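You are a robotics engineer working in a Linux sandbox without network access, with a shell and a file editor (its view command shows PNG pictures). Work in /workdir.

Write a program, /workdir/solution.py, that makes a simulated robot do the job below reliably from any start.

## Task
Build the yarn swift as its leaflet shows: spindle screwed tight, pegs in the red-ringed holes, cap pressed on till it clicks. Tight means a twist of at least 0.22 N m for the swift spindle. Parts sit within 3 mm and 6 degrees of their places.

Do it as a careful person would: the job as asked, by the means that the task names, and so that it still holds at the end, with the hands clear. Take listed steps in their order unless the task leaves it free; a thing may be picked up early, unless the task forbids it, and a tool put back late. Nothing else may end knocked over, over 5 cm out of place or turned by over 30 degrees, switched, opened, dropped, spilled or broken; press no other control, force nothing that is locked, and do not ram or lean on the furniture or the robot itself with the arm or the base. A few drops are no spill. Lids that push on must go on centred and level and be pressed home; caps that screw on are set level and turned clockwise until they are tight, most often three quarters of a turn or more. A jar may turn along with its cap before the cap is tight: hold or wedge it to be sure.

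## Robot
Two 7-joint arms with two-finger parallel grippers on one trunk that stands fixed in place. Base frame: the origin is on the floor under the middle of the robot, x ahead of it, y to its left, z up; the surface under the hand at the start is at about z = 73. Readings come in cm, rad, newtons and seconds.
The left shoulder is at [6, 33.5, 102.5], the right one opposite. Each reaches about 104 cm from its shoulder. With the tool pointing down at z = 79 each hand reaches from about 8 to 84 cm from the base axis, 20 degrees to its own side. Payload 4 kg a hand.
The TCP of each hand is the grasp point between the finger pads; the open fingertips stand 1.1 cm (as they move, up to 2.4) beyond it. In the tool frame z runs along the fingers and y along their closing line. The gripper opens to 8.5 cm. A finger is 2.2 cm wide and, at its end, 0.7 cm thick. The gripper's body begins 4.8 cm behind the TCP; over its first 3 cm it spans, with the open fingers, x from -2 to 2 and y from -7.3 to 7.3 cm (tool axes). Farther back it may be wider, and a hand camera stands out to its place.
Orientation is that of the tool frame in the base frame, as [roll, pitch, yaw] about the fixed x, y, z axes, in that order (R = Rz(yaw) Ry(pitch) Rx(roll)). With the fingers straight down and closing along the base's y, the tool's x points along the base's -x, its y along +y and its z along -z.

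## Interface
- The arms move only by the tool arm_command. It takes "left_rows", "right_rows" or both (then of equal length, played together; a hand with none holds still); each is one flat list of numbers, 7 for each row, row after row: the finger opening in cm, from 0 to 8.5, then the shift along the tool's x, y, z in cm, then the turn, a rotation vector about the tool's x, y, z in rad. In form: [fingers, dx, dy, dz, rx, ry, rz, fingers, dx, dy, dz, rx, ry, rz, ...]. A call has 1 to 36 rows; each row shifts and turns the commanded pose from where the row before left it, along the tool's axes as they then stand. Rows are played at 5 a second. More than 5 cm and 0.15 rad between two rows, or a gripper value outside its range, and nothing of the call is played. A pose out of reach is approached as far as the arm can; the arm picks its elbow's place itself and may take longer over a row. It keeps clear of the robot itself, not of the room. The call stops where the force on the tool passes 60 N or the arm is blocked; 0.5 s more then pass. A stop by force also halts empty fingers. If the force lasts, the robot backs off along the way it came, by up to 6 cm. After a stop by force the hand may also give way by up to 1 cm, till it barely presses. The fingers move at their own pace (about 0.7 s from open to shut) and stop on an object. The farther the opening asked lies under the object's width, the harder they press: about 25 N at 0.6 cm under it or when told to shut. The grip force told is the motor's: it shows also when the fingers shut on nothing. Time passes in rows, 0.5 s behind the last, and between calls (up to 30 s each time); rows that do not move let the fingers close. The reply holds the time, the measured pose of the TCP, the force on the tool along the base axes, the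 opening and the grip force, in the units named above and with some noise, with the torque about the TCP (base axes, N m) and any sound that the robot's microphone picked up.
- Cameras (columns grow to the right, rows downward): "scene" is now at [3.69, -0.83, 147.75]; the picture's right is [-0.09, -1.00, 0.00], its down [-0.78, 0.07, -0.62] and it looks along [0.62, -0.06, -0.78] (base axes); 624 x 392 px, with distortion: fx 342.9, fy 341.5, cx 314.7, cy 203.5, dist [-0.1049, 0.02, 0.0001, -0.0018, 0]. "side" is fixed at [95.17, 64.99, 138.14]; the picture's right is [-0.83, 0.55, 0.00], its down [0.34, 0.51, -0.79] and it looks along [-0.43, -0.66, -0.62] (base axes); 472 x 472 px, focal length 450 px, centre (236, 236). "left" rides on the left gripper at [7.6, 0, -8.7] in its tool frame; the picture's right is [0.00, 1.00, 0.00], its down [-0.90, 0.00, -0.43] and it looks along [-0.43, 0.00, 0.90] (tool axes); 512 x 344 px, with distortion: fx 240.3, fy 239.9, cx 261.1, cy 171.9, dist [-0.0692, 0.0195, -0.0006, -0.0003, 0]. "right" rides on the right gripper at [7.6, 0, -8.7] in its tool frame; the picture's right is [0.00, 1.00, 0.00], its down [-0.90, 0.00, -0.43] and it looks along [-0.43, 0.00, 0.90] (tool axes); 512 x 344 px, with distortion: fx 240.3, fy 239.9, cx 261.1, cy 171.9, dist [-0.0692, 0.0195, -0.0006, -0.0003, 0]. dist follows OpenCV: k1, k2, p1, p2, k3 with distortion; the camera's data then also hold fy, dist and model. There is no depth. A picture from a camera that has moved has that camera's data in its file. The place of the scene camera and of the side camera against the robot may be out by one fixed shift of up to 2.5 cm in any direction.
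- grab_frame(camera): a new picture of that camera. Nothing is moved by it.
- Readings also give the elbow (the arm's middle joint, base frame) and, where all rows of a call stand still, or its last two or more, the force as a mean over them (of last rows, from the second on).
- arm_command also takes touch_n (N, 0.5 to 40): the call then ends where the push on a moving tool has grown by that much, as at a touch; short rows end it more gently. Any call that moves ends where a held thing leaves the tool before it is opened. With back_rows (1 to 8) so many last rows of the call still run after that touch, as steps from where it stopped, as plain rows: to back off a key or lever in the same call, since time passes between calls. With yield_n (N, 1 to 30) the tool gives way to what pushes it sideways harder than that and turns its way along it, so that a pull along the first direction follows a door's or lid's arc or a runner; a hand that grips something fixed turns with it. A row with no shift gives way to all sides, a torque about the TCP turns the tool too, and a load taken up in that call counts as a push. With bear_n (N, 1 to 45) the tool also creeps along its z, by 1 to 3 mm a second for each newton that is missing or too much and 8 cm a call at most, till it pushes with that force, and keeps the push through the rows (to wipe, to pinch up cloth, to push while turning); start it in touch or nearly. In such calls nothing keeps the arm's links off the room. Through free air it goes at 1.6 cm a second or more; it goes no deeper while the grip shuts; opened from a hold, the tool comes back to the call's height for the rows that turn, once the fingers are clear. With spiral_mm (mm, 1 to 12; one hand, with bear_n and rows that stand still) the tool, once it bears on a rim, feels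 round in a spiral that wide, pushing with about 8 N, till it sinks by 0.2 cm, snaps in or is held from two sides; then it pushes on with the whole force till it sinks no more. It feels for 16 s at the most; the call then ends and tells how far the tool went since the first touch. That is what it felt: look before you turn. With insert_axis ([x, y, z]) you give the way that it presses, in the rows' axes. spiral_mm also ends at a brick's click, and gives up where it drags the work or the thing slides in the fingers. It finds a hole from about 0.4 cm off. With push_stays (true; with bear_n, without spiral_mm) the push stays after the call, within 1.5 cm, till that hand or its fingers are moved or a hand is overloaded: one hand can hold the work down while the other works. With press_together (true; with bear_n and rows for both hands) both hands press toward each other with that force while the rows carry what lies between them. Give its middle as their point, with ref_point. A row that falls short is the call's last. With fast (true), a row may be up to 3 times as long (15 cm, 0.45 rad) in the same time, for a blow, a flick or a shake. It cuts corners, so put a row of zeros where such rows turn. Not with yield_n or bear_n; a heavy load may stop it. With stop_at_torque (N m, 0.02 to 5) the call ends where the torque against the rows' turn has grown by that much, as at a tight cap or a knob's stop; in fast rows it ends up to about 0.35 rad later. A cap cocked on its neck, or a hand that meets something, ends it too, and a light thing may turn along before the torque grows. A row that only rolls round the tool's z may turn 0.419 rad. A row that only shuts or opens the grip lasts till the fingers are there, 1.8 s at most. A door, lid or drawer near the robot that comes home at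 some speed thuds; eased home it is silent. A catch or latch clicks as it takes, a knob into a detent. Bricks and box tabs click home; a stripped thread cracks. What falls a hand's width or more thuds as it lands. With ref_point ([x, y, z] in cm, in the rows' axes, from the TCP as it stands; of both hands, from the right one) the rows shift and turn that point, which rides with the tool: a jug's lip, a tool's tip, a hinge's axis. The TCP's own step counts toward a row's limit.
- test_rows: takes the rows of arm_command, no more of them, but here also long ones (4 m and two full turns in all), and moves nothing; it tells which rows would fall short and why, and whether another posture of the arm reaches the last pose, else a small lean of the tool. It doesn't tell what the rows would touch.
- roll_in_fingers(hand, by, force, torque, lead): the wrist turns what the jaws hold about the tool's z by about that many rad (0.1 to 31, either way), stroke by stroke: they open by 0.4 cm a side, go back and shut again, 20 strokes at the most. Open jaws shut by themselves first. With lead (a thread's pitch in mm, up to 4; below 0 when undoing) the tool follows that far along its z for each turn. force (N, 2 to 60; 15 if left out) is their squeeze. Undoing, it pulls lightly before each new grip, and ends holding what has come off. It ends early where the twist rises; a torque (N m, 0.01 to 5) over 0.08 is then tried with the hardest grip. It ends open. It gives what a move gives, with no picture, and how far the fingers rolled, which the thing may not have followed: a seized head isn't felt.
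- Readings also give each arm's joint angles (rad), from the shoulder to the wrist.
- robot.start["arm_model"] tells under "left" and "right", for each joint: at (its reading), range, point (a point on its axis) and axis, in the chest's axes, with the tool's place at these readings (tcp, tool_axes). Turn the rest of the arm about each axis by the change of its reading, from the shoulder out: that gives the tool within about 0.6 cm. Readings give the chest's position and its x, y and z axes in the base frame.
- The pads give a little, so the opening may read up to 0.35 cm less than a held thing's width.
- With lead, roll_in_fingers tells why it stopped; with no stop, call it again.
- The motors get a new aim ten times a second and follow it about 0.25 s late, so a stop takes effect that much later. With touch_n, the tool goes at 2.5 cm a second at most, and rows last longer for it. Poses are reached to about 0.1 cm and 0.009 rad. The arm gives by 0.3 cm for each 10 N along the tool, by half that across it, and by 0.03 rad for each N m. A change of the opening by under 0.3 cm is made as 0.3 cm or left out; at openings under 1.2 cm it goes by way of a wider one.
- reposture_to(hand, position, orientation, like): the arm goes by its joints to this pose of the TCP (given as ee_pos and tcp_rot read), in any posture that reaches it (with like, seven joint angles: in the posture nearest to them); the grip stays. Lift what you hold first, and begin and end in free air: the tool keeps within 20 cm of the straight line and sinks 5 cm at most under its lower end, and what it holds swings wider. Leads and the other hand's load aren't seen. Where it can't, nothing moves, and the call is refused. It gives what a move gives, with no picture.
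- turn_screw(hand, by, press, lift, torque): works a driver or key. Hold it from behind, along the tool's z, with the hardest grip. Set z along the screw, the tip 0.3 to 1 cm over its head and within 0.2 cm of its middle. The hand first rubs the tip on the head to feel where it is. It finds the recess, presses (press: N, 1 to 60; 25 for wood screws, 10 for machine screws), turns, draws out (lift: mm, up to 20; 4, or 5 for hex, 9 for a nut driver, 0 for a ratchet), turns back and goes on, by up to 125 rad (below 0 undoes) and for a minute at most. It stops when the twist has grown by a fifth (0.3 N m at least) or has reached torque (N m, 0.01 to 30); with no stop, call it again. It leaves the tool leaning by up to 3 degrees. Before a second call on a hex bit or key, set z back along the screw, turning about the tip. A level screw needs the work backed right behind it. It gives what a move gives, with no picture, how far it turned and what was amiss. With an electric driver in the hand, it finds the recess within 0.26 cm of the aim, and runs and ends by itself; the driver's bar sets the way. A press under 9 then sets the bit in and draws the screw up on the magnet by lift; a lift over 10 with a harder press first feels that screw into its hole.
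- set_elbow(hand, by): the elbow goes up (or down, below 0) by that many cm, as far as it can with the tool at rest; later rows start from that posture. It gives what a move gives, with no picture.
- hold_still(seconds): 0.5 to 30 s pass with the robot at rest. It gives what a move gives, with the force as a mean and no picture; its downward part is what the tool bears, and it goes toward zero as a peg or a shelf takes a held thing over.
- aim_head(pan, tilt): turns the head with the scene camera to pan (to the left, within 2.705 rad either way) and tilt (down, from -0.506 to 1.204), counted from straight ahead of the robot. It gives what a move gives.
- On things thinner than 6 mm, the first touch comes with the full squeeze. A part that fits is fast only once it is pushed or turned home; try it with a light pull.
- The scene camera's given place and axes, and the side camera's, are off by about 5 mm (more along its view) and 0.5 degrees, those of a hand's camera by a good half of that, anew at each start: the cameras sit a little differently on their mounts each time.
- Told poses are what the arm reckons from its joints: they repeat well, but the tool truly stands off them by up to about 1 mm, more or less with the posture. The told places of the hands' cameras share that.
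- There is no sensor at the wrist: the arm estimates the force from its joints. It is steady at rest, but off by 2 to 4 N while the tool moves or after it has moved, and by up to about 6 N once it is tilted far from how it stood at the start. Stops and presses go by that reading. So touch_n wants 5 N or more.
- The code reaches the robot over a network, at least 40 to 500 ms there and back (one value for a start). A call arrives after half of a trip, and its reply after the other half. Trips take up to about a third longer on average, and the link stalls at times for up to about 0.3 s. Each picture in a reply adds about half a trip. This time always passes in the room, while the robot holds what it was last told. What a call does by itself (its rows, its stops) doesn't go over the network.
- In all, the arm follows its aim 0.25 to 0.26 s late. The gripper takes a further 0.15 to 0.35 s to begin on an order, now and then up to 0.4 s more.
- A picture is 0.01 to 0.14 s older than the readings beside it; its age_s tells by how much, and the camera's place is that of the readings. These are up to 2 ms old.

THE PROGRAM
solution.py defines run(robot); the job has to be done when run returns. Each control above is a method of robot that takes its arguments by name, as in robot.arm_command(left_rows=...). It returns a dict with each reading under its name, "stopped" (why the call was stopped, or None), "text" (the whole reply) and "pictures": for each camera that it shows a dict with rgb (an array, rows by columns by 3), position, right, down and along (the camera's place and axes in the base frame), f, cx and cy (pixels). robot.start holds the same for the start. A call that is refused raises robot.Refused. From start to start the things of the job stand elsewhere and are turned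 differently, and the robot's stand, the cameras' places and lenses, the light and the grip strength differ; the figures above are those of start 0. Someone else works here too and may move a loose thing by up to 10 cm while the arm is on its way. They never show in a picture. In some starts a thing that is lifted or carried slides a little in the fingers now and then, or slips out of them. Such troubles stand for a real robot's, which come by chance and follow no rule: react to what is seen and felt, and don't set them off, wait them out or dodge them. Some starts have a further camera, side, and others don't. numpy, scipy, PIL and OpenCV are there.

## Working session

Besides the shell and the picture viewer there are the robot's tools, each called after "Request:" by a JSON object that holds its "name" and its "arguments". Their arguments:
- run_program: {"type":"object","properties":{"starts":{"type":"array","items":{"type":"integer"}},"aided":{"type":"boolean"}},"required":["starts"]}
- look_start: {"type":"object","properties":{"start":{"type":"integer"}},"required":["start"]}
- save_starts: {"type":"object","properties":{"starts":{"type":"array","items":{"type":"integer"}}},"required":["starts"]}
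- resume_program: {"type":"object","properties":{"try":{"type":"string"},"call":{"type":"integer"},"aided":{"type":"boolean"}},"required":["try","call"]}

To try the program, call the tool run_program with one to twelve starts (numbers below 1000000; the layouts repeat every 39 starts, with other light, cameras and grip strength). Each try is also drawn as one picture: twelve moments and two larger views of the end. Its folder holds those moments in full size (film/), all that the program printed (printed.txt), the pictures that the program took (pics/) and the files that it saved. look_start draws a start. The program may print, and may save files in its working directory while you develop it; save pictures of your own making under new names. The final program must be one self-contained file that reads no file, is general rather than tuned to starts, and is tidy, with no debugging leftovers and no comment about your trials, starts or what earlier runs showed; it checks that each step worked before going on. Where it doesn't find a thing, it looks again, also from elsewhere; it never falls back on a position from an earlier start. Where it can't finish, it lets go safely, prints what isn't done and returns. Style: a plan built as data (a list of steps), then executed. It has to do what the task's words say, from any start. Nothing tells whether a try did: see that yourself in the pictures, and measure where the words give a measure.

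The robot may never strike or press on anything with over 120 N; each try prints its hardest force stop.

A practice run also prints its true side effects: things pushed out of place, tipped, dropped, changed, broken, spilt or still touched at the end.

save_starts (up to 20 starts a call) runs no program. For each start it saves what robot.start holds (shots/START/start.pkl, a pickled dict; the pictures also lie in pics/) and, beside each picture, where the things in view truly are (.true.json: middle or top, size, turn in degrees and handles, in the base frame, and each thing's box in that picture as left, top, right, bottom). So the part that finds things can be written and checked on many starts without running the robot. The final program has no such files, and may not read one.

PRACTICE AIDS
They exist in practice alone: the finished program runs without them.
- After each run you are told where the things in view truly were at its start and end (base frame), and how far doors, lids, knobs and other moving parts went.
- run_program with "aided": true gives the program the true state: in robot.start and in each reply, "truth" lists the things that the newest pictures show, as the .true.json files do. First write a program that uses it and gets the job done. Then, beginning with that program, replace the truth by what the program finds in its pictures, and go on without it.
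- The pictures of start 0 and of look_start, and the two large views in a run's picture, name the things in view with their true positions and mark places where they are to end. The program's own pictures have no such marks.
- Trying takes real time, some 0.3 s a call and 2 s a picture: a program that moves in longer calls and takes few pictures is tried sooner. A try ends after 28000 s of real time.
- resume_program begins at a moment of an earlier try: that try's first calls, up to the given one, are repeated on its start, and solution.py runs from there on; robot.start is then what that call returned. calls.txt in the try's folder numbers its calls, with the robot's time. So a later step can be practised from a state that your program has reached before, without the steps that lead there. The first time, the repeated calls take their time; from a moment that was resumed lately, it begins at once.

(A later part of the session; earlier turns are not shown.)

```bash
cd /workdir; cat src/e_arm.py src/f_planning.py
```

```text
# ---------------------------------------------------------------- arms

ROW_SHIFT, ROW_TURN, CALL_ROWS = 4.5, 0.14, 36
EASY_POSTURE = np.array([0.1, 0.65, -0.6, 1.5, 0.35, 1.1, 2.0])
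DOWN = np.diag([-1.0, 1, -1, 1])


def pointing(place, yaw, lean=0.0, lean_to=0.0):
    """A tool pose with the fingers down, their tips leaned towards the direction lean_to."""
    axis = np.array([np.sin(lean_to), -np.cos(lean_to), 0])
    return shift(place) @ turn(axis * lean) @ turn(Z * yaw) @ DOWN


def sweep(start, goal, about_tool=False, long_way=False, step=ROW_SHIFT, per_row=1):
    """Evenly spaced poses after start up to goal, turning about the vertical or the tool."""
    change = goal[:3, :3] @ start[:3, :3].T
    axis = start[:3, 2] if about_tool else Z
    swung = change @ axis
    swing = unit(np.cross(axis, swung)) * np.arccos(np.clip(axis @ swung, -1, 1))
    spin = rotation_vector(turn(-swing)[:3, :3] @ change) @ axis
    if long_way:
        spin -= np.copysign(2 * np.pi, spin)
    if not about_tool:
        swing = turn(-Z * spin)[:3, :3] @ swing
    way = place_of(goal) - place_of(start)
    count = per_row * int(max(length(way) / step, np.hypot(spin, length(swing)) / ROW_TURN) + 1)
    poses = []
    for part in np.arange(1, count + 1) / count:
        turns = turn(swing * part), turn(axis * spin * part)
        pose = (turns[0] @ turns[1] if about_tool else turns[1] @ turns[0]) @ start
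        pose[:3, 3] = place_of(start) + way * part
        poses.append(pose)
    return poses


class Chain:
    """An arm's joints, to tell beforehand what it can reach. Works on batches of postures."""

    def __init__(self, model, chest):
        self.at = np.array(model["at"])
        self.low, self.high = np.array(model["range"]).T
        self.points = carry(chest, model["point"])
        self.axes = unit(np.array(model["axis"]) @ chest[:3, :3].T)
        tool = shift(model["tcp"])
        tool[:3, :3] = Rotation.from_matrix(np.transpose(model["tool_axes"])).as_matrix()
        self.tool = chest @ tool
        self.shoulder = self.points[1]

    def forward(self, joints):
        """The tool's poses, and the joints' points and axes."""
        pose = np.tile(np.eye(4), (len(joints), 1, 1))
        step, points, axes = pose.copy(), [], []
        for point, axis, angles in zip(self.points, self.axes, (joints - self.at).T):
            points.append(pose[:, :3, :3] @ point + pose[:, :3, 3])
            axes.append(pose[:, :3, :3] @ axis)
            cross = np.cross(np.eye(3), axis)
            step[:, :3, :3] = (np.eye(3) + np.sin(angles)[:, None, None] * cross
                               + (1 - np.cos(angles))[:, None, None] * (cross @ cross))
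            step[:, :3, 3] = point - step[:, :3, :3] @ point
            pose = pose @ step
        return pose @ self.tool, np.stack(points, 1), np.stack(axes, 1)

    def approach(self, joints, goals, rounds, ease):
        """Postures that reach the goals, drawn towards the easy one, and by how much they miss."""
        for _ in range(rounds):
            tool, points, axes = self.forward(joints)
            error = np.c_[(goals - tool)[:, :3, 3] / 30,
                          rotation_vector(goals[:, :3, :3] @ tool[:, :3, :3].transpose(0, 2, 1))]
            miss = length(error) * 30
            error /= np.maximum(length(error) / 0.7, 1)[:, None]
            rates = np.concatenate([np.cross(axes, tool[:, None, :3, 3] - points) / 30, axes], 2)
            drift = ease * (EASY_POSTURE - joints) * [0, 0, 1, 0, 0, 0, 0]
            error -= (drift[:, None] @ rates)[:, 0]
            gains = np.linalg.solve(rates.transpose(0, 2, 1) @ rates + 1e-3 * np.eye(6), error[..., None])
            joints = joints + drift + (rates @ gains)[..., 0]
            joints[:, 3] = np.maximum(joints[:, 3], 0.12)
        return joints, miss

    def strain(self, joints, miss):
        """A cost that grows as a posture nears the ends of its joints, and is infinite beyond."""
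        room = np.minimum(joints - self.low, self.high - joints)
        cost = (np.maximum(1 - room / [0.4, 0.3, 0.4, 0.7, 0.4, 0.35, 0.6], 0) ** 2).sum(1) * 4
        return np.where((miss < 0.1) & (room > 0.1).all(1), cost, np.inf)

    def solve(self, goals):
        """Easy postures for the goals, and their strain."""
        goals = np.asarray(goals)
        joints = np.tile(EASY_POSTURE, (len(goals), 1))
        rolled = np.linalg.solve(self.forward(joints[:1])[0], goals)
        joints[:, 6] += np.arctan2(rolled[:, 1, 0] - rolled[:, 0, 1], rolled[:, 0, 0] + rolled[:, 1, 1])
        joints, _ = self.approach(joints, goals, 7, 0.5)
        joints, miss = self.approach(joints, goals, 4, 0.0)
        joints[:, 6] = wrap(joints[:, 6])
        return joints, self.strain(joints, miss)

    def can_follow(self, joints, poses):
        """Whether the arm gets along the poses from that posture, without winding up its wrist."""
        joints = joints[None]
        for pose in poses[::2] + poses[-1:]:
            joints, miss = self.approach(joints, pose[None], 3, 0.1)
            beyond = np.maximum(self.low - joints, joints - self.high)[0]
            if miss[0] > 1.0 or (beyond > [0, 0, 0, 0, 0, 0.05, 0.3]).any():
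                return False
        return True


class Arm:
    """One arm with its hand: what it was told, what it reads, and what it holds."""

    def __init__(self, robot, side):
        self.robot, self.side = robot, side
        self.sign = 1 if side == "left" else -1
        chest = shift(robot.start["chest position"])
        chest[:3, :3] = np.transpose(robot.start["chest axes"])
        self.chain = Chain(robot.start["arm_model"][side], chest)
        self.mount = CAMERA
        self.other = self.held = self.held_name = self.destination = None
        self.heard_click = False
        self.take_in(robot.start, True)
        self.opening = min(self.width, FULL_OPENING)

    def take_in(self, reply, anew):
        """Keeps a reply's readings; anew says that the arm now aims where it stands."""
        def read(name):
            return np.array(reply[f"{self.side}_{name}"], float)

        self.pose = shift(read("ee_pos"))
        self.pose[:3, :3] = Rotation.from_euler("xyz", read("tcp_rot")).as_matrix()
        self.joints, self.width = read("joint angles"), float(read("width"))
        self.force, self.moment = read("wrist_force"), read("moment")
        self.stopped = reply["stopped"]
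        self.heard_click |= bool(re.search("heard:.*(snap|click)", reply["text"]))
        if anew or self.stopped:
            self.aim = self.pose

    def call(self, control, **arguments):
        """One of the robot's controls that moves the hand by itself."""
        self.take_in(getattr(self.robot, control)(hand=self.side, **arguments), True)

    def rows_through(self, poses):
        rows = []
        for pose in poses:
            step = inverse(self.aim) @ pose
            rows += [self.opening, *place_of(step), *rotation_vector(step)]
            self.aim = pose
        return [float(number) for number in rows]

    def fell_short(self):
        off = inverse(self.aim) @ self.pose
        if length(place_of(off)) > 1.0 or length(rotation_vector(off)) > 0.08:
            self.aim = self.pose
            return True
        return bool(self.stopped)

    def go(self, goal, step=ROW_SHIFT, **options):
        """A straight move that comes to rest."""
        return play({self: sweep(self.aim, goal, step=step) + [goal]}, **options)

    def contorted(self):
        """Whether the arm stands far from the easy posture for its pose, as with a flipped wrist."""
        return np.abs(self.joints - self.chain.solve([self.aim])[0][0])[:6].max() > 1.1

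    def unwind(self, goal):
        """Goes to the goal by the joints, if the posture is far from the easy one there."""
        easy = self.chain.solve([goal])[0][0]
        if self.contorted() or abs(self.joints[6] - easy[6]) > 3:
            self.call("reposture_to", position=place_of(goal).tolist(), like=easy.tolist(),
                      orientation=Rotation.from_matrix(goal[:3, :3]).as_euler("xyz").tolist())

    def fingers(self, opening):
        self.opening = float(np.clip(opening, 0, FULL_OPENING))
        play({self: [self.aim]})

    def grips(self, width, or_more=0.0):
        """Whether the fingers stand as they do on a thing that wide."""
        return -0.55 < self.width - width < 0.35 + or_more

    def has_lost_load(self):
        return self.held is not None and self.width < WIDTHS[self.held.kind] - 0.5

    def look(self):
        picture = self.robot.grab_frame(camera=self.side)["pictures"][self.side]
        own = [thing for thing in self.body() if thing.kind != "palm"]
        return View(picture, self.mount, own + self.other.body())

    def body(self):
        """The hand as it stands, and what it holds."""
        things = [Thing("fingers", finger_shape(round(self.width, 1)), self.pose),
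                  Thing("palm", PALM, self.pose)]
        return things + ([self.held.at(self.pose @ self.held.pose)] if self.held else [])


def play(moves, **options):
    """Moves each arm through its poses, one to a row. Tells whether they got to the last."""
    count = max(map(len, moves.values()))
    moves = {arm: poses + poses[-1:] * (count - len(poses)) for arm, poses in moves.items()}
    for first in range(0, count, CALL_ROWS):
        rows = {f"{arm.side}_rows": arm.rows_through(poses[first:first + CALL_ROWS])
                for arm, poses in moves.items()}
        reply = next(iter(moves)).robot.arm_command(**rows, **options)
        for arm in moves:
            arm.take_in(reply, "bear_n" in options)
        if any([arm.fell_short() for arm in moves]):
            return False
    return True


def fly(moves):
    """Plays a long move, after which the arms aim anew from where they have got to."""
    arrived = play(moves)
    for arm in moves:
        arm.aim = arm.pose
    return arrived


# ---------------------------------------------------------------- room to move

class Relief:
    """How high things stand over each spot, to keep hands and loads clear of them."""

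    STEP, CORNER, SIZE = 0.2, np.array([0.0, -90.0]), (650, 900)

    def __init__(self, things, floor):
        self.floor, self.widened = floor, {}
        self.ground = np.full(self.SIZE, floor, np.float32)
        self.top = np.zeros(self.SIZE, np.float32)
        for thing in things:
            if thing.kind == "board":
                corners = self.cells(carry(thing.pose, BOARD_CORNERS * 1.01))
                cv2.fillConvexPoly(self.ground, corners[:, ::-1].astype(np.int32), float(thing.pose[2, 3]))
            for solid in thing.shape.solids:
                self.add(solid, thing.pose)

    def add(self, solid, pose):
        corners = carry(pose, solid.corners)
        cells = self.cells(corners)
        low, high = cells.min(0), cells.max(0) + 1
        covered = np.zeros(high - low, np.uint8)
        cv2.fillConvexPoly(covered, cv2.convexHull((cells - low)[:, ::-1].astype(np.int32)), 1)
        spots = lattice(*map(range, low, high)) * self.STEP + self.CORNER
        planes = solid.planes @ inverse(pose)
        planes = planes[planes[:, 2] > 0.2]
        height = (-(spots @ planes[:, :2].T + planes[:, 3]) / planes[:, 2]).min(1, initial=corners[:, 2].max())
        patch = self.top[low[0]:high[0], low[1]:high[1]]
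        np.maximum(patch, covered * height.reshape(covered.shape), out=patch)

    def cells(self, points):
        cells = np.round((points[..., :2] - self.CORNER) / self.STEP).astype(int)
        return cells.clip(0, np.subtract(self.SIZE, 1))

    def height(self, points):
        cells = tuple(self.cells(points).T)
        return np.maximum(self.top[cells], self.ground[cells])

    def overlap(self, points, margin):
        """By how much each set of points must rise to keep that margin from things and stay off the floor."""
        if margin not in self.widened:
            disc = cv2.getStructuringElement(cv2.MORPH_ELLIPSE, (2 * round(margin / self.STEP) + 1,) * 2)
            self.widened[margin] = np.maximum(cv2.dilate(self.top, disc) + margin / 2, self.ground + 0.04)
        cells = self.cells(points)
        return (self.widened[margin][cells[..., 0], cells[..., 1]] - points[..., 2]).max(-1)

    def clear(self, points, margin):
        return self.overlap(points, margin) < 0

    def crowding(self, poses, opening):
        """A cost for how near the hand comes to things in these poses; infinite if it touches."""
        fingers = carry_each(poses, finger_shape(round(opening, 1)).skin())
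        palm = carry_each(poses, PALM.skin(1.6))
        cost = np.where(self.clear(fingers, 0.2) & self.clear(palm - 0.4 * Z, 1.0), 0.0, np.inf)
        return cost + 1.0 * ~self.clear(fingers, 0.6) + 0.7 * ~self.clear(palm - 1.2 * Z, 2.4)


def hand_points(arm, opening):
    """Points on the hand and its load, in the tool's frame."""
    points = [finger_shape(round(opening, 1)).skin(), PALM.skin(1.6)]
    return np.vstack(points + ([carry(arm.held.pose, arm.held.shape.skin())] if arm.held else []))


def limbs(chain, joints):
    """Points along the middle of the upper arm and the forearm, for each posture."""
    points = chain.forward(joints)[1]
    parts = np.linspace(0, 1, 7)[:, None]
    return np.concatenate([points[:, None, a] * (1 - parts) + points[:, None, b] * parts
                           for a, b in ((1, 3), (3, 5))], 1)


def gaps_to(other, poses, points):
    """For each pose, how far these points of a hand keep from the other arm, up to 5 cm."""
    skin = [carry(thing.pose, thing.shape.skin(1.6)) for thing in other.body()]
    placed = carry_each(np.asarray(poses), points)
    near = cKDTree(np.vstack(skin)).query(placed, distance_upper_bound=5)[0]
    core = cKDTree(limbs(other.chain, other.joints[None])[0]).query(placed, distance_upper_bound=10)[0]
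    return np.minimum(near, core - 5).min(1, initial=5)


def arch(heights):
    """The lowest profile without a dip that is nowhere under the heights."""
    profile, at = heights.copy(), 0
    while at < len(heights) - 1:
        span = ((heights[at + 1:] - heights[at]) / np.arange(1, len(heights) - at)).argmax() + 1
        profile[at:at + span + 1] = np.linspace(heights[at], heights[at + span], span + 1)
        at += span
    return profile


# How far a way may bulge to the side and upwards, and how high over the table it keeps.
DIRECT = ((0, 0), (0, 8))
DETOURS = DIRECT + ((12, 0), (-12, 0), (12, 10), (-12, 10), (24, 4), (-24, 4), (0, 18))
HEADROOM = 4.2


def route(arm, goal, relief, bulges=DIRECT):
    """Poses that take the hand up, over things and down to the goal; None if there are none."""
    start, points = arm.aim, hand_points(arm, max(arm.opening, arm.width))
    sideways = unit(np.cross(Z, place_of(goal - start)) + 1e-3 * Y)
    least_gap = min(2.5, gaps_to(arm.other, [start], points[::3])[0] - 0.3)
    for about_tool, long_way in ((False, False), (True, False), (True, True), (False, True)):
        straight = np.array([start] + sweep(start, goal, about_tool, long_way, per_row=3))
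        bulge = np.minimum(1.5 * np.sin(np.linspace(0, np.pi, len(straight))), 1)
        for aside, over in bulges:
            way = straight.copy()
            way[:, :3, 3] += aside * bulge[:, None] * sideways
            placed = carry_each(way, points)
            lifts = np.max([relief.overlap(placed, 1.6) + 0.6, over * bulge,
                            relief.floor + HEADROOM - placed[..., 2].min(1)], 0)
            tops = [raised(*row) for row in zip(way[::3], arch(maximum_filter1d(lifts, 5)[::3]))]
            poses = sweep(start, tops[0], step=2.5) + tops[:1]
            poses += [pose for a, b in zip(tops, tops[1:]) for pose in sweep(a, b, step=ROW_SHIFT + 0.3)]
            poses += tops[-1:] + sweep(tops[-1], goal, step=2.5)
            if gaps_to(arm.other, poses, points[::3]).min() > least_gap and arm.chain.can_follow(arm.joints, poses):
                return poses + [goal]
    return None


# ---------------------------------------------------------------- grips

Grip = namedtuple("Grip", "pose cost")
Transfer = namedtuple("Transfer", "cost arm hold opening goal")
WIDTHS = {"foot": 3.4, "cross bar": 3.4, "dark arm": 3.0, "pale arm": 3.0,
          "washer": 4.0, "spindle": 4.2, "peg": 1.8, "cap": 2.6}
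# For turned parts: the height that is gripped, and how far the fingertips may pass it.
HOLDS = {"washer": (0.2, (0.5, 0.1)), "spindle": (2.0, (1.0,)),
         "peg": (6.6, (1.4, 0.6, 0.0)), "cap": (1.35, (1.0, 0.6, 0.2))}
HOVER, APART, PLAY, SQUEEZE = 5.0, 7.0, (2.2, 1.0), 0.8
MOST_LEAN, MOST_ROLL = 62 * DEG, 0.27
# A part that would cost more than this to fit from where it lies is laid down anew first.
LAST_RESORT = 12


@lru_cache(None)
def grips(kind):
    """The tool's poses on a part, all with the fingers closing along the part's y."""
    def grip(point, tilt, beyond, cost):
        back = shift(Z * (beyond - fingertip(WIDTHS[kind])))
        return Grip(shift(point) @ turn(Y * tilt * DEG) @ DOWN @ back, cost)

    if kind in BARS:
        return [grip([along, 0, 0.2 + 1.1 * abs(np.sin(tilt * DEG))], tilt, 0, cost + (tilt / 30) ** 2)
                for along, cost in ((3.4, 0), (4.4, 0.8), (-3.4, 2.5), (-4.4, 3.3), (6.5, 4))
                for tilt in range(-30, 31, 10)]
    height, passes = HOLDS[kind]
    tilts = (-10, 0, 10, 20, 180) if kind == "washer" else np.arange(-180, 180, 11.25)
    found = [grip(Z * height, tilt, beyond, n) for n, beyond in enumerate(passes) for tilt in tilts]
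    if kind == "peg":
        found += [grip(Z * 0.7, tilt, 0.3, LAST_RESORT) for tilt in tilts if abs(tilt) > 40]
    return found


def likenesses(kind, pose):
    """The poses in which a part fills the same place as in this one."""
    if kind in BARS:
        return np.array([pose, pose @ turn(Z * np.pi)])
    if abs(pose[2, 2]) < 0.95:
        pose = pose @ turn(Z * np.arctan2(pose[2, 1], pose[2, 0]))
    return np.array([pose @ turn(Z * angle) for angle in np.arange(0, 360, 15) * DEG])


def hand_costs(arm, tools, relief, opening, hover, roll=MOST_ROLL):
    """What it costs to have the tool in each pose and that far above it, and the wrist's angle."""
    costs, wrists = np.full(len(tools), np.inf), np.zeros(len(tools))
    lean = np.arccos(np.clip(-tools[:, 2, 2], -1, 1))
    fit = np.flatnonzero((lean < MOST_LEAN) & (np.abs(tools[:, 2, 1]) < roll))
    if len(fit):
        joints, strain = arm.chain.solve(tools[fit])
        strain = (strain + arm.chain.solve(raised(tools[fit], hover))[1]) / 2
        wrists[fit] = joints[:, 6]
        fit, strain = fit[np.isfinite(strain)], strain[np.isfinite(strain)]
    if len(fit):
        costs[fit] = (strain + relief.crowding(tools[fit], opening) + (lean[fit] / (35 * DEG)) ** 2
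                      + 12 * np.abs(tools[fit, 2, 1]))
    return costs, wrists


def transfers(kind, start, goals, failed, relief, entry):
    """For each goal, the cheapest way to take the part from the start and set it there.

    failed holds, for each arm, the poses of its tool in which it has failed to take the part.
    """
    on_part = np.array([grip.pose for grip in grips(kind)])
    grip_costs = np.array([grip.cost for grip in grips(kind)])
    starts = likenesses(kind, start)
    if kind in BARS:
        edge = shift(Z * 0.8)
        starts = np.array([raised(pose, abs(lean) * 2.6) @ edge @ turn(X * lean) @ inverse(edge)
                           for pose in starts for lean in (0, 0.12, -0.12, 0.24, -0.24)])
    ends = np.array([likenesses(kind, goal) for goal in goals])
    picks = starts[None] @ on_part[:, None]
    best = [Transfer(np.inf, None, None, None, None)] * len(goals)
    roll = MOST_ROLL + (abs(start[2, 1]) / 2 if kind in BARS else 0)
    for arm, failures in failed.items():
        tries = [hand_costs(arm, picks.reshape(-1, 4, 4), relief, WIDTHS[kind] + gap, HOVER, roll) for gap in PLAY]
        pick_costs = np.array([costs + n for n, (costs, _) in enumerate(tries)]).reshape(2, *picks.shape[:2])
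        for tool in failures[-3:]:
            pick_costs += 0.5 + 2.5 * np.exp(-4 * ((picks - tool)[..., :3, 2] ** 2).sum(-1))
        pick_wrists = tries[0][1].reshape(picks.shape[:2])
        for g in np.flatnonzero(np.isfinite(pick_costs).any((0, 2))):
            tools = ends.reshape(-1, 4, 4) @ on_part[g]
            costs, wrists = hand_costs(arm, tools, relief, WIDTHS[kind] + PLAY[1], entry + 2)
            if entry:
                # A hand that leans in from the other's side leaves that one no room to watch.
                costs += 5 * np.maximum(arm.sign * tools[:, 1, 2], 0)
            costs, wrists = costs.reshape(ends.shape[:2]), wrists.reshape(ends.shape[:2])
            total = (grip_costs[g] + pick_costs[:, g].min(0)[:, None] + costs[:, None]
                     + 0.15 * np.abs(wrists[:, None] - pick_wrists[g][:, None])
                     + 0.05 * np.abs(pick_wrists[g] - arm.joints[6])[:, None])
            for n, table in enumerate(total):
                s, e = np.unravel_index(table.argmin(), table.shape)
                if table[s, e] < best[n].cost:
                    hold = inverse(start) @ starts[s], on_part[g]
                    opening = WIDTHS[kind] + PLAY[pick_costs[:, g, s].argmin()]
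                    best[n] = Transfer(table[s, e], arm, hold, opening, ends[n, e])
    return best


def handover(giver, relief):
    """Where the giver is to hold its bar for the other hand to take it from behind, and that hand's grip on it.

    Returns the giver's pose, the other's pose against it, and the bar's against that one; or None.
    """
    def strain(arm, tools):
        """The arm's strain, with more for fingers that point up; infinite for a flipped wrist."""
        joints, costs = arm.chain.solve(tools.reshape(-1, 4, 4))
        return np.where(joints[:, 5] > 0.3, costs, np.inf).reshape(tools.shape[:-2]) + tools[..., 2, 2].clip(0)

    bar, taker = giver.held, giver.other
    righted = likenesses(bar.kind, bar.pose @ shift(Z * bar.shape.high[2]) @ turn(X * np.pi))
    takes = [(pose @ grip.pose, grip) for pose in righted for grip in grips(bar.kind)]
    takes = [(tool, grip) for tool, grip in takes if length(place_of(tool)) > 5.5]
    in_air = np.array([flat(x, 0, relief.floor + 33, yaw * DEG) @ turn(X * roll * DEG) @ turn(Y * spin * DEG)
                       @ turn(X * -giver.sign * np.pi / 2)
                       for x, yaw, roll, spin in lattice((50, 57), (-20, 0, 20), (-20, 0, 20), range(0, 360, 15))])
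    gives = in_air[relief.clear(carry_each(in_air, bar.shape.skin(1.6)) - 5 * Z, 4.0)] @ inverse(bar.pose)
    gives = gives[np.argsort(strain(giver, gives))[:60]]
    tools = gives[:, None] @ np.array([tool for tool, _ in takes])
    costs = (strain(giver, gives)[:, None] + strain(taker, tools) + strain(taker, tools @ shift(-Z * APART))
             + [0.1 * grip.cost for _, grip in takes])
    g, t = np.unravel_index(costs.argmin(), costs.shape)
    return (gives[g], takes[t][0], inverse(takes[t][1].pose)) if np.isfinite(costs[g, t]) else None


# ---------------------------------------------------------------- places to look from

def viewpoints(mount, target, leans, distances):
    """Tool poses from which the hand's camera has the target in the upper middle of its picture."""
    poses = []
    for lean, distance, side, up in lattice(np.multiply(leans, DEG), distances, (-1, 1), (0.05, 0.35)):
        camera = turn(Y * lean) @ shift(Z * distance) @ turn(X * np.pi) @ turn(Z * side * np.pi / 2) @ turn(X * -up)
        poses.append(camera @ inverse(mount))
    bearings = np.array([shift(target) @ turn(Z * angle) for angle in np.arange(0, 360, 15) * DEG])
    return (bearings[:, None] @ np.array(poses)).reshape(-1, 4, 4)


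def telling(eye, part, blockers, direction):
    """How much a part's edges near its nose, seen from the eye, tell of its place along a direction."""
    rows = part.shape.contours(carry(inverse(part.pose), eye))
    points, tangents = carry(part.pose, rows[:, :3]), rows[:, 3:6] @ part.pose[:3, :3].T
    weights = rows[:, 6] / (1 + (length(rows[:, :3] - Z * part.shape.low[2]) / 3) ** 2)
    weights *= ~np.any([part.hides(eye, points, 0.06)] + [t.hides(eye, points, -0.3) for t in blockers], 0)
    return weights @ (unit(np.cross(tangents, points - eye)) @ direction * 20 / length(points - eye)) ** 2


def ranked_viewpoints(arm, target, relief, blockers, leans, distances):
    """Reachable, unhindered viewpoints of the target, best first.

    If the other hand holds a part, those are preferred that show what its own camera cannot tell.
    """
    other, tools = arm.other, viewpoints(arm.mount, target, leans, distances)
    tools = np.vstack([tools[tools[:, 2, 2] < -0.55], arm.aim[None]])
    joints, costs = arm.chain.solve(tools)
    costs += relief.crowding(raised(tools, -2.0), FULL_OPENING)
    costs += 0.02 * length((tools - arm.aim)[:, :3, 3]) + 0.1 * np.abs(joints[:, 6] - arm.joints[6])
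    cameras = tools @ arm.mount
    sights = target - cameras[:, :3, 3]
    centred = (unit(sights) * cameras[:, :3, 2]).sum(1) > 0.92
    steep = -unit(sights)[:, 2] > np.cos((max(leans) + 2) * DEG)
    costs += np.where(centred & steep & (length(sights) < max(distances) + 1), 0.08 * length(sights), np.inf)
    gaps = length(limbs(arm.chain, joints)[:, :, None] - limbs(other.chain, other.joints[None])).min((1, 2))
    costs += np.where(gaps < 14, np.inf, np.maximum(22 - gaps, 0) * 0.2)
    fit = np.flatnonzero(np.isfinite(costs))
    around = target + np.vstack([circle(1.0, 0.3, 6), Z * 1.2])
    eyes, points = np.repeat(cameras[fit, :3, 3], len(around), 0), np.tile(around, (len(fit), 1))
    hidden = np.any([thing.hides(eyes, points) for thing in blockers], 0).reshape(-1, len(around)).sum(1)
    costs[fit] += np.where(hidden > 3, np.inf, hidden)
    if other.held:
        *hand, part = other.body()
        depth = unit(target - place_of(other.pose @ other.mount))
        eyes, which = np.unique(cameras[fit, :3, 3].round(1), axis=0, return_inverse=True)
        told = np.array([telling(eye, part, hand, depth) for eye in eyes])
        costs[fit] += 4 * np.sqrt(told.max(initial=0.1) / (told[which.ravel()] + 0.1))
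        if part.kind == "peg":
            costs += 4 * (unit(sights[:, :2]) @ unit(depth[:2])) ** 2
    for n in np.argsort(costs)[:np.isfinite(costs).sum()]:
        if gaps_to(other, tools[n:n + 1], hand_points(arm, FULL_OPENING))[0] > 3.5:
            yield tools[n]
```

```bash
cd /workdir; cat src/g_cell.py
```

```text
# ---------------------------------------------------------------- the swift

# Where a part goes (its pose on a carrier), by which fitted parts that seat is measured, and
# the heights over the seat at which the part begins to enter, is let go, and comes to rest.
Joint = namedtuple("Joint", "carrier pose marks entry release rest", defaults=(0.0, 0.0))
BASE = ("foot", "cross bar", "spindle", "washer")
PEGS = ("peg 1", "peg 2", "peg 3", "peg 4")
ROTOR = ("dark arm", "pale arm", *PEGS, "cap")
KNOB_TOP = FOOT_HEIGHT + KNOB_HEIGHT
PIN_LEFT, CAP_AT = PIN - WASHER_HEIGHT, ARM_HEIGHT + 0.2
THREAD, THREAD_PITCH = STUD - FOOT_HEIGHT / 2, 0.125
JOINTS = {
    "cross bar": Joint("foot", flat(0, 0, 0, 90 * DEG), BASE[:1], FOOT_HEIGHT / 2),
    "spindle": Joint("foot", flat(0, 0, FOOT_HEIGHT), BASE[:2], STUD, THREAD, THREAD),
    "washer": Joint("foot", flat(0, 0, KNOB_TOP), BASE[:3], PIN, 0.6),
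    "dark arm": Joint("foot", flat(0, 0, KNOB_TOP + WASHER_HEIGHT, 45 * DEG), BASE, PIN_LEFT),
    "pale arm": Joint("dark arm", flat(0, 0, 0, 90 * DEG), ("dark arm", "spindle"), PIN_LEFT - ARM_HEIGHT / 2),
    "peg 1": Joint("dark arm", flat(RING_AT, 0, ARM_HEIGHT), ("dark arm",), TENON),
    "peg 2": Joint("dark arm", flat(-RING_AT, 0, ARM_HEIGHT), ("dark arm",), TENON),
    "peg 3": Joint("dark arm", flat(0, RING_AT, ARM_HEIGHT), ("pale arm",), TENON),
    "peg 4": Joint("dark arm", flat(0, -RING_AT, ARM_HEIGHT), ("pale arm",), TENON),
    "cap": Joint("dark arm", flat(0, 0, CAP_AT), ("pale arm", "dark arm", "spindle"), PIN_LEFT - CAP_AT),
}
PARTS = BASE + ROTOR


def kind_of(name):
    return "peg" if name in PEGS else name


def part_at(name, pose):
    return Thing(kind_of(name), SHAPES[kind_of(name)], pose)


def on_site(name):
    """A part's pose in the finished swift, against the foot."""
    return on_site(JOINTS[name].carrier) @ JOINTS[name].pose if name in JOINTS else np.eye(4)


def nearest_likeness(kind, pose, to):
    """Of the poses in which a part fills the same place as in pose, the one nearest to another."""
    yaw = yaw_of(inverse(pose) @ to)
    return pose @ turn(Z * (np.round(yaw / np.pi) * np.pi if kind in BARS else yaw))


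def room_left(sites, name, points):
    """By how much a thing's points keep out of the way of the bars that are fitted before it."""
    room = np.inf
    for bar_name in BARS:
        if name not in PARTS or PARTS.index(bar_name) < max(PARTS.index(name), 1):
            local = np.abs(carry_each(inverse(sites @ on_site(bar_name)), points)[..., :2])
            gap = length(np.maximum(local - SHAPES[bar_name].high[:2], 0)).min(-1)
            needed = 2.0 if bar_name in BASE else 1.0 if name in BARS else 3.0
            room = np.minimum(room, gap - needed)
    return room


def footprint(thing):
    points = carry(thing.pose, thing.shape.skin(1.6))
    return points[np.unique(np.round(points[:, :2] / 1.2), axis=0, return_index=True)[1]]


def site_costs(sites, things):
    """How ill each pose of the foot suits: for what lies in the way there, and for the reach."""
    costs = np.zeros(len(sites))
    for name, thing in things.items():
        if name != "foot":
            room = room_left(sites, name, footprint(thing))
            in_the_way = np.inf if name in PEGS or name not in PARTS else 6.0
            costs += np.where(room < 0, in_the_way, np.maximum(1 - room / 3, 0) ** 2)
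    rings = carry_each(sites, np.array([place_of(on_site(peg)) for peg in PEGS]))
    costs += (np.maximum(rings[..., 0].max(1) - 70, 0) / 6) ** 2 + (sites[:, 1, 3] / 14) ** 2
    costs += (np.maximum(44 - sites[:, 0, 3], 0) / 6) ** 2
    ends = carry_each(sites, circle(10.0, count=4))
    return np.where(on_board(things["board"], ends, 1.0).all(1), costs, np.inf)


def board_poses(board, step, yaws):
    spots = lattice(np.arange(-26, 9, step), np.arange(-40, 41, step))
    return (board.pose @ np.array([flat(x, y, 0) for x, y in spots])[:, None]
            @ np.array([turn(Z * yaw * DEG) for yaw in yaws])).reshape(-1, 4, 4)


# ---------------------------------------------------------------- the work place

# Where both hands look from: offset from the middle of their half of the board, yaw and lean.
STATIONS = (((-4, 0, 27), 80, 0), ((-10, 0, 25), 165, -10), ((-8, 0, 17), 100, 0))
FAR_STATIONS = (((-12, 20, 28), 170, 0), ((-12, 18, 28), 20, 10), ((-22, 0, 28), 110, 0))
Pick = namedtuple("Pick", "name arm tool")


class Cell:
    """The two arms, and what is known of the things on the table."""

    def __init__(self, robot):
        self.arms = left, right = Arm(robot, "left"), Arm(robot, "right")
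        left.other, right.other = right, left
        self.things = {}
        self.built = []
        self.last_pick, self.failed_picks = Pick(None, None, None), []
        self.floor = SURFACE_GUESS + BOARD_THICKNESS

    def free_arms(self):
        return [arm for arm in self.arms if arm.held is None]

    def holder_of(self, name):
        return next((arm for arm in self.arms if arm.held and arm.held_name == name), None)

    def all_but(self, *names):
        return [thing for name, thing in self.things.items() if name not in names]

    def relief(self, *without):
        return Relief(self.all_but(*without), self.floor - BOARD_THICKNESS)

    def seat(self, name):
        """Where a part belongs, as the swift now stands or is going to."""
        carrier = JOINTS[name].carrier
        return (self.things[carrier].pose if carrier in self.built else self.seat(carrier)) @ JOINTS[name].pose

    def about_hub(self, angle):
        hub = place_of(self.things["foot"].pose)
        return shift(hub) @ turn(Z * angle) @ shift(-hub)

    def move_built(self, name, motion):
        """Books a level motion of a fitted part: its group follows, and the other keeps to the axis."""
        group, hub = BASE if name in BASE else ROTOR, place_of(self.things["foot"].pose)
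        along = shift((carry(motion, hub) - hub) * [1, 1, 0])
        turned_along = along @ self.about_hub(yaw_of(motion))
        for part in self.built:
            thing = self.things[part]
            self.things[part] = thing.at((turned_along if part in group else along) @ thing.pose)

    # ------------------------------------------------------------ moving

    def rest_pose(self, arm):
        return pointing((43, arm.sign * 46, self.floor + 26), arm.sign * 120 * DEG)

    def travel(self, arm, goal):
        """Takes the hand over things to the goal; the other one gives way if it must."""
        if arm.held is None and arm.contorted():
            self.park(arm)
        relief = self.relief()
        poses = route(arm, goal, relief)
        for giving_way in (arm.other, arm):
            if poses is None and (giving_way is arm or giving_way.held is None):
                self.park(giving_way)
            poses = poses or route(arm, goal, relief, DETOURS)
        if poses is None:
            raise Setback(f"the {arm.side} hand has no free way")
        if not fly({arm: poses}):
            raise Setback(f"the {arm.side} hand did not get there ({arm.stopped or 'out of reach'})")

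    def park(self, arm):
        """Takes a hand out of the way, into an easy posture."""
        goal = self.rest_pose(arm)
        for _ in range(4):
            if length(place_of(arm.pose - goal)) < 1:
                break
            poses = route(arm, goal, self.relief(), DETOURS)
            if poses is None and arm.pose[2, 3] > goal[2, 3] + 4:
                break
            inward = unit((arm.chain.shoulder - place_of(arm.aim)) * [1, 1, 0])
            fly({arm: poses or sweep(arm.aim, shift(3 * inward + 9 * Z) @ arm.aim, step=2.5)})
        arm.unwind(goal)

    # ------------------------------------------------------------ looking

    def look_from(self, centres, offset, yaw, lean):
        """One view from each free hand, in mirrored poses beside the two centres."""
        relief, moves = self.relief(), {}
        for arm, centre in zip(self.arms, centres):
            if arm.held is None:
                goal = pointing(centre + np.multiply(offset, (1, arm.sign, 1)), arm.sign * yaw * DEG,
                                lean * DEG, arm.sign * yaw * DEG)
                arm.opening = FULL_OPENING
                if arm.pose[2, 3] > self.floor + 22:
                    arm.unwind(goal)
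                moves[arm] = route(arm, goal, relief) or [arm.aim]
        fly(moves)
        return [arm.look() for arm in moves]

    def halves(self):
        return carry(self.things["board"].pose, [(-8, 22, 0), (-8, -22, 0)])

    def survey(self):
        """Finds the board, learns how the cameras sit on the hands, and finds all the parts."""
        self.things = {}
        high = self.floor + 33
        fly({arm: sweep(arm.aim, raised(arm.aim, max(high - arm.aim[2, 3], 0))) for arm in self.arms})
        pairs, board = [], None
        for x, yaw, lean in ((46, 20, 12), (52, 90, 0), (40, 40, 25)):
            pairs.append(self.look_from(np.zeros((2, 3)), (x, 26, high), yaw, lean))
            board = find_board(sum(pairs, []), self.floor)
            if board:
                break
        if board is None:
            raise Setback("the green board does not show")
        self.set_board(board)
        pairs += [self.look_from(self.halves(), *station) for station in STATIONS]
        by_hand, views = list(zip(*pairs)), sum(pairs, [])
        self.set_mounts(by_hand, [rough_mount(own) for own in by_hand])
        self.find_loose(BARS, views)
        bars = [self.things[name] for name in BARS if name in self.things]
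        mounts, higher = calibrate(by_hand, bars, [self.things["leaflet"]])
        self.set_mounts(by_hand, mounts)
        self.floor += higher
        self.things = {}
        self.set_board(find_board(views, self.floor) or board)
        self.find_loose(BARS + PEGS + ("washer", "spindle", "cap"), views)

    def set_mounts(self, views_by_hand, mounts):
        for arm, views, mount in zip(self.arms, views_by_hand, mounts):
            arm.mount = mount
            for view in views:
                view.mount = mount

    def set_board(self, board):
        self.things["board"] = board
        self.things["leaflet"] = part_at("leaflet", board.pose @ shift(LEAFLET_AT))

    def find_loose(self, names, views):
        for name in names:
            found = find_level(kind_of(name), views, self.things["board"], self.all_but("board", name))
            if found:
                self.things[name] = found.thing

    def locate(self, name, views):
        """Measures a part, with all that is fixed to it. Tells whether it is still about where it was."""
        if name not in self.built:
            fit = fitted(self.things[name], views, self.all_but(name), (12, 4, 3, 2))
            if fit.share > least_share(fit.thing.kind) and fit.amount > 20:
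                self.things[name] = fit.thing
            return self.things[name] is fit.thing
        group = [part for part in self.built if (part in BASE) == (name in BASE)]
        motion, share, amount = refit([self.things[part] for part in group], views, self.all_but(*group),
                                      (0.5, 0.5, 0.1, 0, 0, 0.06), (12, 4, 3, 2))
        if share < 0.45 or amount < 20:
            return False
        self.move_built(name, motion)
        return True

    def turns_out_reversed(self, name, view):
        """Whether a close view shows a part the other way round. If so, books it so."""
        part = self.things[name]
        own, other = (fitted(thing, [view], self.all_but(name), (4, 3, 2)) for thing in (part, other_way_up(part)))
        if other.merit > 1.15 * own.merit:
            self.things[name] = other.thing
        return self.things[name] is not part

    def is_seated(self, name, views):
        """Whether a part that is lost from sight stands in its seat. If so, books it as fitted."""
        if name in JOINTS and set(PARTS[:PARTS.index(name)]) <= set(self.built):
            for height in {0.0, JOINTS[name].rest}:
                with suppress(Setback):
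                    self.confirm(name, views[-2:], height)
                    return True
                self.things.pop(name, None)
        return False

    def in_view(self, name, views):
        """Whether much of a part would show in the views, if it were where it is booked."""
        part, others = self.things[name], self.all_but(name)
        return sum(visible_edges(view, part, view.hands + others)[3].sum() for view in views) > 30

    def find_again(self, name, views):
        """Measures a part or, if it has left its place, seeks it all over the views. Tells whether it was found."""
        if name in self.things and not self.in_view(name, views):
            return False
        if self.locate(name, views) if name in self.things else self.is_seated(name, views):
            return True
        board, kind = self.things["board"], kind_of(name)
        if name in self.built:
            last = self.things[name].pose
            found = find_level(kind, views, board, self.all_but("board", *self.built), last[2, 3] - self.floor)
            if found:
                self.move_built(name, nearest_likeness(kind, found.thing.pose, last) @ inverse(last))
        else:
            found = find_anyhow(kind, views, board, self.all_but("board", name))
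            if found:
                self.things[name] = found.thing
        return found is not None

    def search(self, names, places=()):
        """Looks for parts: near these places and where they were last, then over the board, then round it."""
        def near(target):
            for arm in sorted(self.free_arms(), key=lambda arm: -arm.sign * target[1]):
                if self.watch(arm, target, (10, 25, 40), (28, 34)):
                    yield [arm.look()]

        def lookouts():
            for place in places:
                yield from near(place)
            for name in names[::-1]:
                if name in missing and name in self.things:
                    yield from near(place_of(self.things[name].pose))
            for arm in self.arms:
                self.park(arm)
            for station in STATIONS + FAR_STATIONS:
                yield self.look_from(self.halves(), *station)

        missing, views = list(names), []
        for new in filter(None, lookouts()):
            views += new
            # One view does not tell well how far off a thing lies, unless it lies level.
            missing = [name for name in missing if not self.find_again(name, views)
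                       or len(views) == 1 and is_askew(self.things[name])]
            if not missing:
                return
        raise Setback(f"the {missing[0]} does not show anywhere")

    def watch(self, arm, target, leans=(32, 45, 58), distances=(19, 23, 28, 33)):
        """Brings the hand's camera to where it sees the target well."""
        blockers = arm.other.body()[:2]
        blockers += [thing for thing in self.things.values() if thing.distance(target[None])[0] > 2.5]
        if arm.contorted():
            self.park(arm)
        arm.opening = FULL_OPENING
        relief = self.relief()
        tools = list(islice(ranked_viewpoints(arm, target, relief, blockers, leans, distances), 10))
        for bulges, tool in product((DIRECT, DETOURS), tools):
            if np.allclose(tool, arm.aim) and arm.width > FULL_OPENING - 0.2:
                return True
            poses = route(arm, tool, relief, bulges)
            if poses and fly({arm: poses}):
                return True
        return False

    def compare(self, name, part, views, frame, spread, reach=12):
        """Measures a part, free to move by that spread in that frame, and the parts that it goes on.

        A part that no hand holds is taken to move with those. Returns its pose, or None if it is
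        not there, and its seat, both in the first view's reckoning.
        """
        seat, marks = self.seat(name), JOINTS[name].marks
        spreads, sights = [], []
        part_links = [unknown(spreads, spread, frame)]
        mark_links = group_links(spreads, [self.things[mark] for mark in marks],
                                 (0.3, 0.3, 0.08, 0.002, 0.002, 0.03), seat)
        part_links += [] if self.holder_of(name) else mark_links[0]
        for n, view in enumerate(views):
            astray = [unknown(spreads, (0.15,) * 3 + (0.003,) * 3, shift(place_of(seat)), -1)] if n else []
            nearer = [] if name in BARS else [unknown(spreads, (0, 0, 0.3, 0, 0, 0), facing(view, middle_of(part)))]
            hands = [thing for thing in view.hands if thing.kind not in SHAPES]
            sights.append(Sight(view, part, hands + self.all_but(name), part_links + nearer + astray))
            sights += [Sight(view, self.things[mark], hands + [part] + self.all_but(mark, name), links + astray)
                       for mark, links in zip(marks, mark_links)]
        values, scores = adjust(sights, spreads, (reach, 4, 3, 2, 2))
        is_part = np.array([sight.thing is part for sight in sights])
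        if np.dot(scores[~is_part].sum(0), (1, -0.5)) <= 0:
            raise Setback(f"the {marks[0]} is not where it was")
        measured = seat @ twist(values[1])
        self.move_built(marks[0], measured @ inverse(seat))
        shows = np.dot(scores[is_part].sum(0), (1, -0.55 if name in BARS else -0.4)) > 0
        return moved(Sight(None, part, [], part_links), values).pose if shows else None, measured

    def measure(self, arm, views, unsure):
        """Measures how the held part sits in the fingers. Returns its seat, as the first view has it."""
        name, tool = arm.held_name, views[0].tool
        for slide in (0.75,) if unsure else (0.25, 0.75):
            pose, seat = self.compare(name, arm.held.at(tool @ arm.held.pose), views, tool @ shift(Z * 1.5),
                                      (slide, 0.04, slide, 0.008, slide / 8, 0.008), int(4 + 32 * slide))
            if pose is not None:
                arm.held = arm.held.at(inverse(tool) @ pose)
                return seat
        raise Setback(f"the {name} does not sit in the fingers as it should")

    def confirm(self, name, views, height=0.0):
        """Checks that a part is in its seat, about that high over it, and books it as fitted.

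        Returns how high it stands.
        """
        expected = part_at(name, raised(self.seat(name), height))
        pose, seat = self.compare(name, expected, views, expected.pose, (0.1, 0.1, 0.3, 0.02, 0.02, 0.02))
        self.built = [part for part in self.built if part != name]
        self.things.pop(name, None)
        if pose is None or colour_shares([expected.at(pose)], expected.kind, views, self.all_but())[0] < 0.1:
            raise Setback(f"the {name} does not show in its seat")
        height = np.clip(pose[2, 3] - seat[2, 3], 0, JOINTS[name].rest)
        off = inverse(raised(seat, height)) @ pose
        if length(place_of(off)) > 0.28 or length(rotation_vector(off)) > (0.075 if name in BARS else 0.1):
            self.things[name] = expected.at(pose)
            raise Setback(f"the {name} is {length(place_of(off)):.1f} cm off its seat")
        self.things[name] = expected.at(raised(self.seat(name), height))
        self.built.append(name)
        return height

    # ------------------------------------------------------------ handling

    def pick(self, name, transfer):
        """Takes a part from where it lies and lifts it clear."""
        arm, (spin, grip) = transfer.arm, transfer.hold
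        planned = self.things[name].pose @ spin @ grip
        arm.opening, arm.destination, self.last_pick = transfer.opening, None, Pick(name, arm, planned)
        self.travel(arm, raised(planned, HOVER))
        view = arm.look()
        if not self.locate(name, [view]):
            raise Setback(f"the {name} is not where it was")
        part = self.things[name]
        if (name in (*BARS, "cap") or abs(part.pose[2, 2]) < 0.5) and self.turns_out_reversed(name, view):
            raise Setback(f"the {name} lies the other way round")
        tool = part.pose @ spin @ grip
        shifted = length(place_of(tool - planned)) > 0.2
        if shifted and np.isinf(self.relief(name).crowding(tool[None], arm.opening)[0]):
            raise Setback(f"the fingers have no room beside the {name}")
        self.sink(arm, name, tool)
        arm.fingers(WIDTHS[part.kind] - SQUEEZE)
        if not arm.grips(WIDTHS[part.kind], 0.9 if is_askew(part) else 0):
            raise Setback(f"the fingers did not close on the {name}")
        short = shift(place_of(inverse(arm.pose) @ tool) * [1, 0, 1])
        arm.held, arm.held_name = self.things.pop(name).at(short @ inverse(grip)), name
        if not arm.go(raised(arm.aim, 3.0), step=0.8):
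            raise Setback(f"the {name} did not come up ({arm.stopped})")
        if not arm.grips(WIDTHS[part.kind]):
            raise Setback(f"the {name} is wedged in the fingers")

    def close_in(self, arm, name, grip, opening):
        """Lowers the open fingers to a pose that is given against a fitted part."""
        arm.opening = opening
        self.travel(arm, raised(self.things[name].pose @ grip, HOVER))
        if not self.locate(name, [arm.look()]):
            raise Setback(f"the {name} is not where it was")
        self.sink(arm, name, self.things[name].pose @ grip)

    def sink(self, arm, name, tool):
        arm.go(raised(tool, HOVER - 1))
        if not arm.go(tool, step=0.5, touch_n=8) and arm.pose[2, 3] > tool[2, 3] + 0.3:
            raise Setback(f"the fingers met something above the {name}")

    def let_go(self, arm):
        """Opens the fingers and lifts them off the part."""
        part, arm.held = arm.held.at(arm.pose @ arm.held.pose), None
        self.things[arm.held_name] = part
        arm.fingers(WIDTHS[part.kind] + PLAY[1])
        arm.go(raised(arm.aim, HOVER), step=1.2)

    def set_down(self, arm, goal):
        """Carries the held part to a pose on the board and leaves it there."""
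        tool = goal @ inverse(arm.held.pose)
        self.travel(arm, raised(tool, 2.0))
        if not arm.go(raised(tool, -0.3), step=0.2, touch_n=6) and arm.pose[2, 3] > tool[2, 3] + 1.0:
            raise Setback(f"the {arm.held_name} met something on its way down")
        self.let_go(arm)
        self.things[arm.held_name].pose = goal

    def line_up(self, arm, tool, seat, height):
        """Brings the held part, last seen with the tool at that pose, that high over its seat.

        Returns how far it was off to the side.
        """
        now = tool @ arm.held.pose
        goal = raised(nearest_likeness(arm.held.kind, seat, now), height)
        wanted = goal @ inverse(now) @ arm.pose
        nose, misses = carry(arm.held.pose, Z * arm.held.shape.low[2]), []
        for gain in (1.0, 0.8, 0.6):
            off, miss = inverse(arm.pose) @ wanted, carry(wanted, nose) - carry(arm.pose, nose)
            misses.append(length(miss[:2]))
            if misses[-1] < 0.04 and abs(miss[2]) < 0.2 and length(rotation_vector(off)) < 0.01:
                break
            arm.go(arm.aim @ twist(gain * np.r_[place_of(off), rotation_vector(off)]), step=0.6)
        return misses[0]
```

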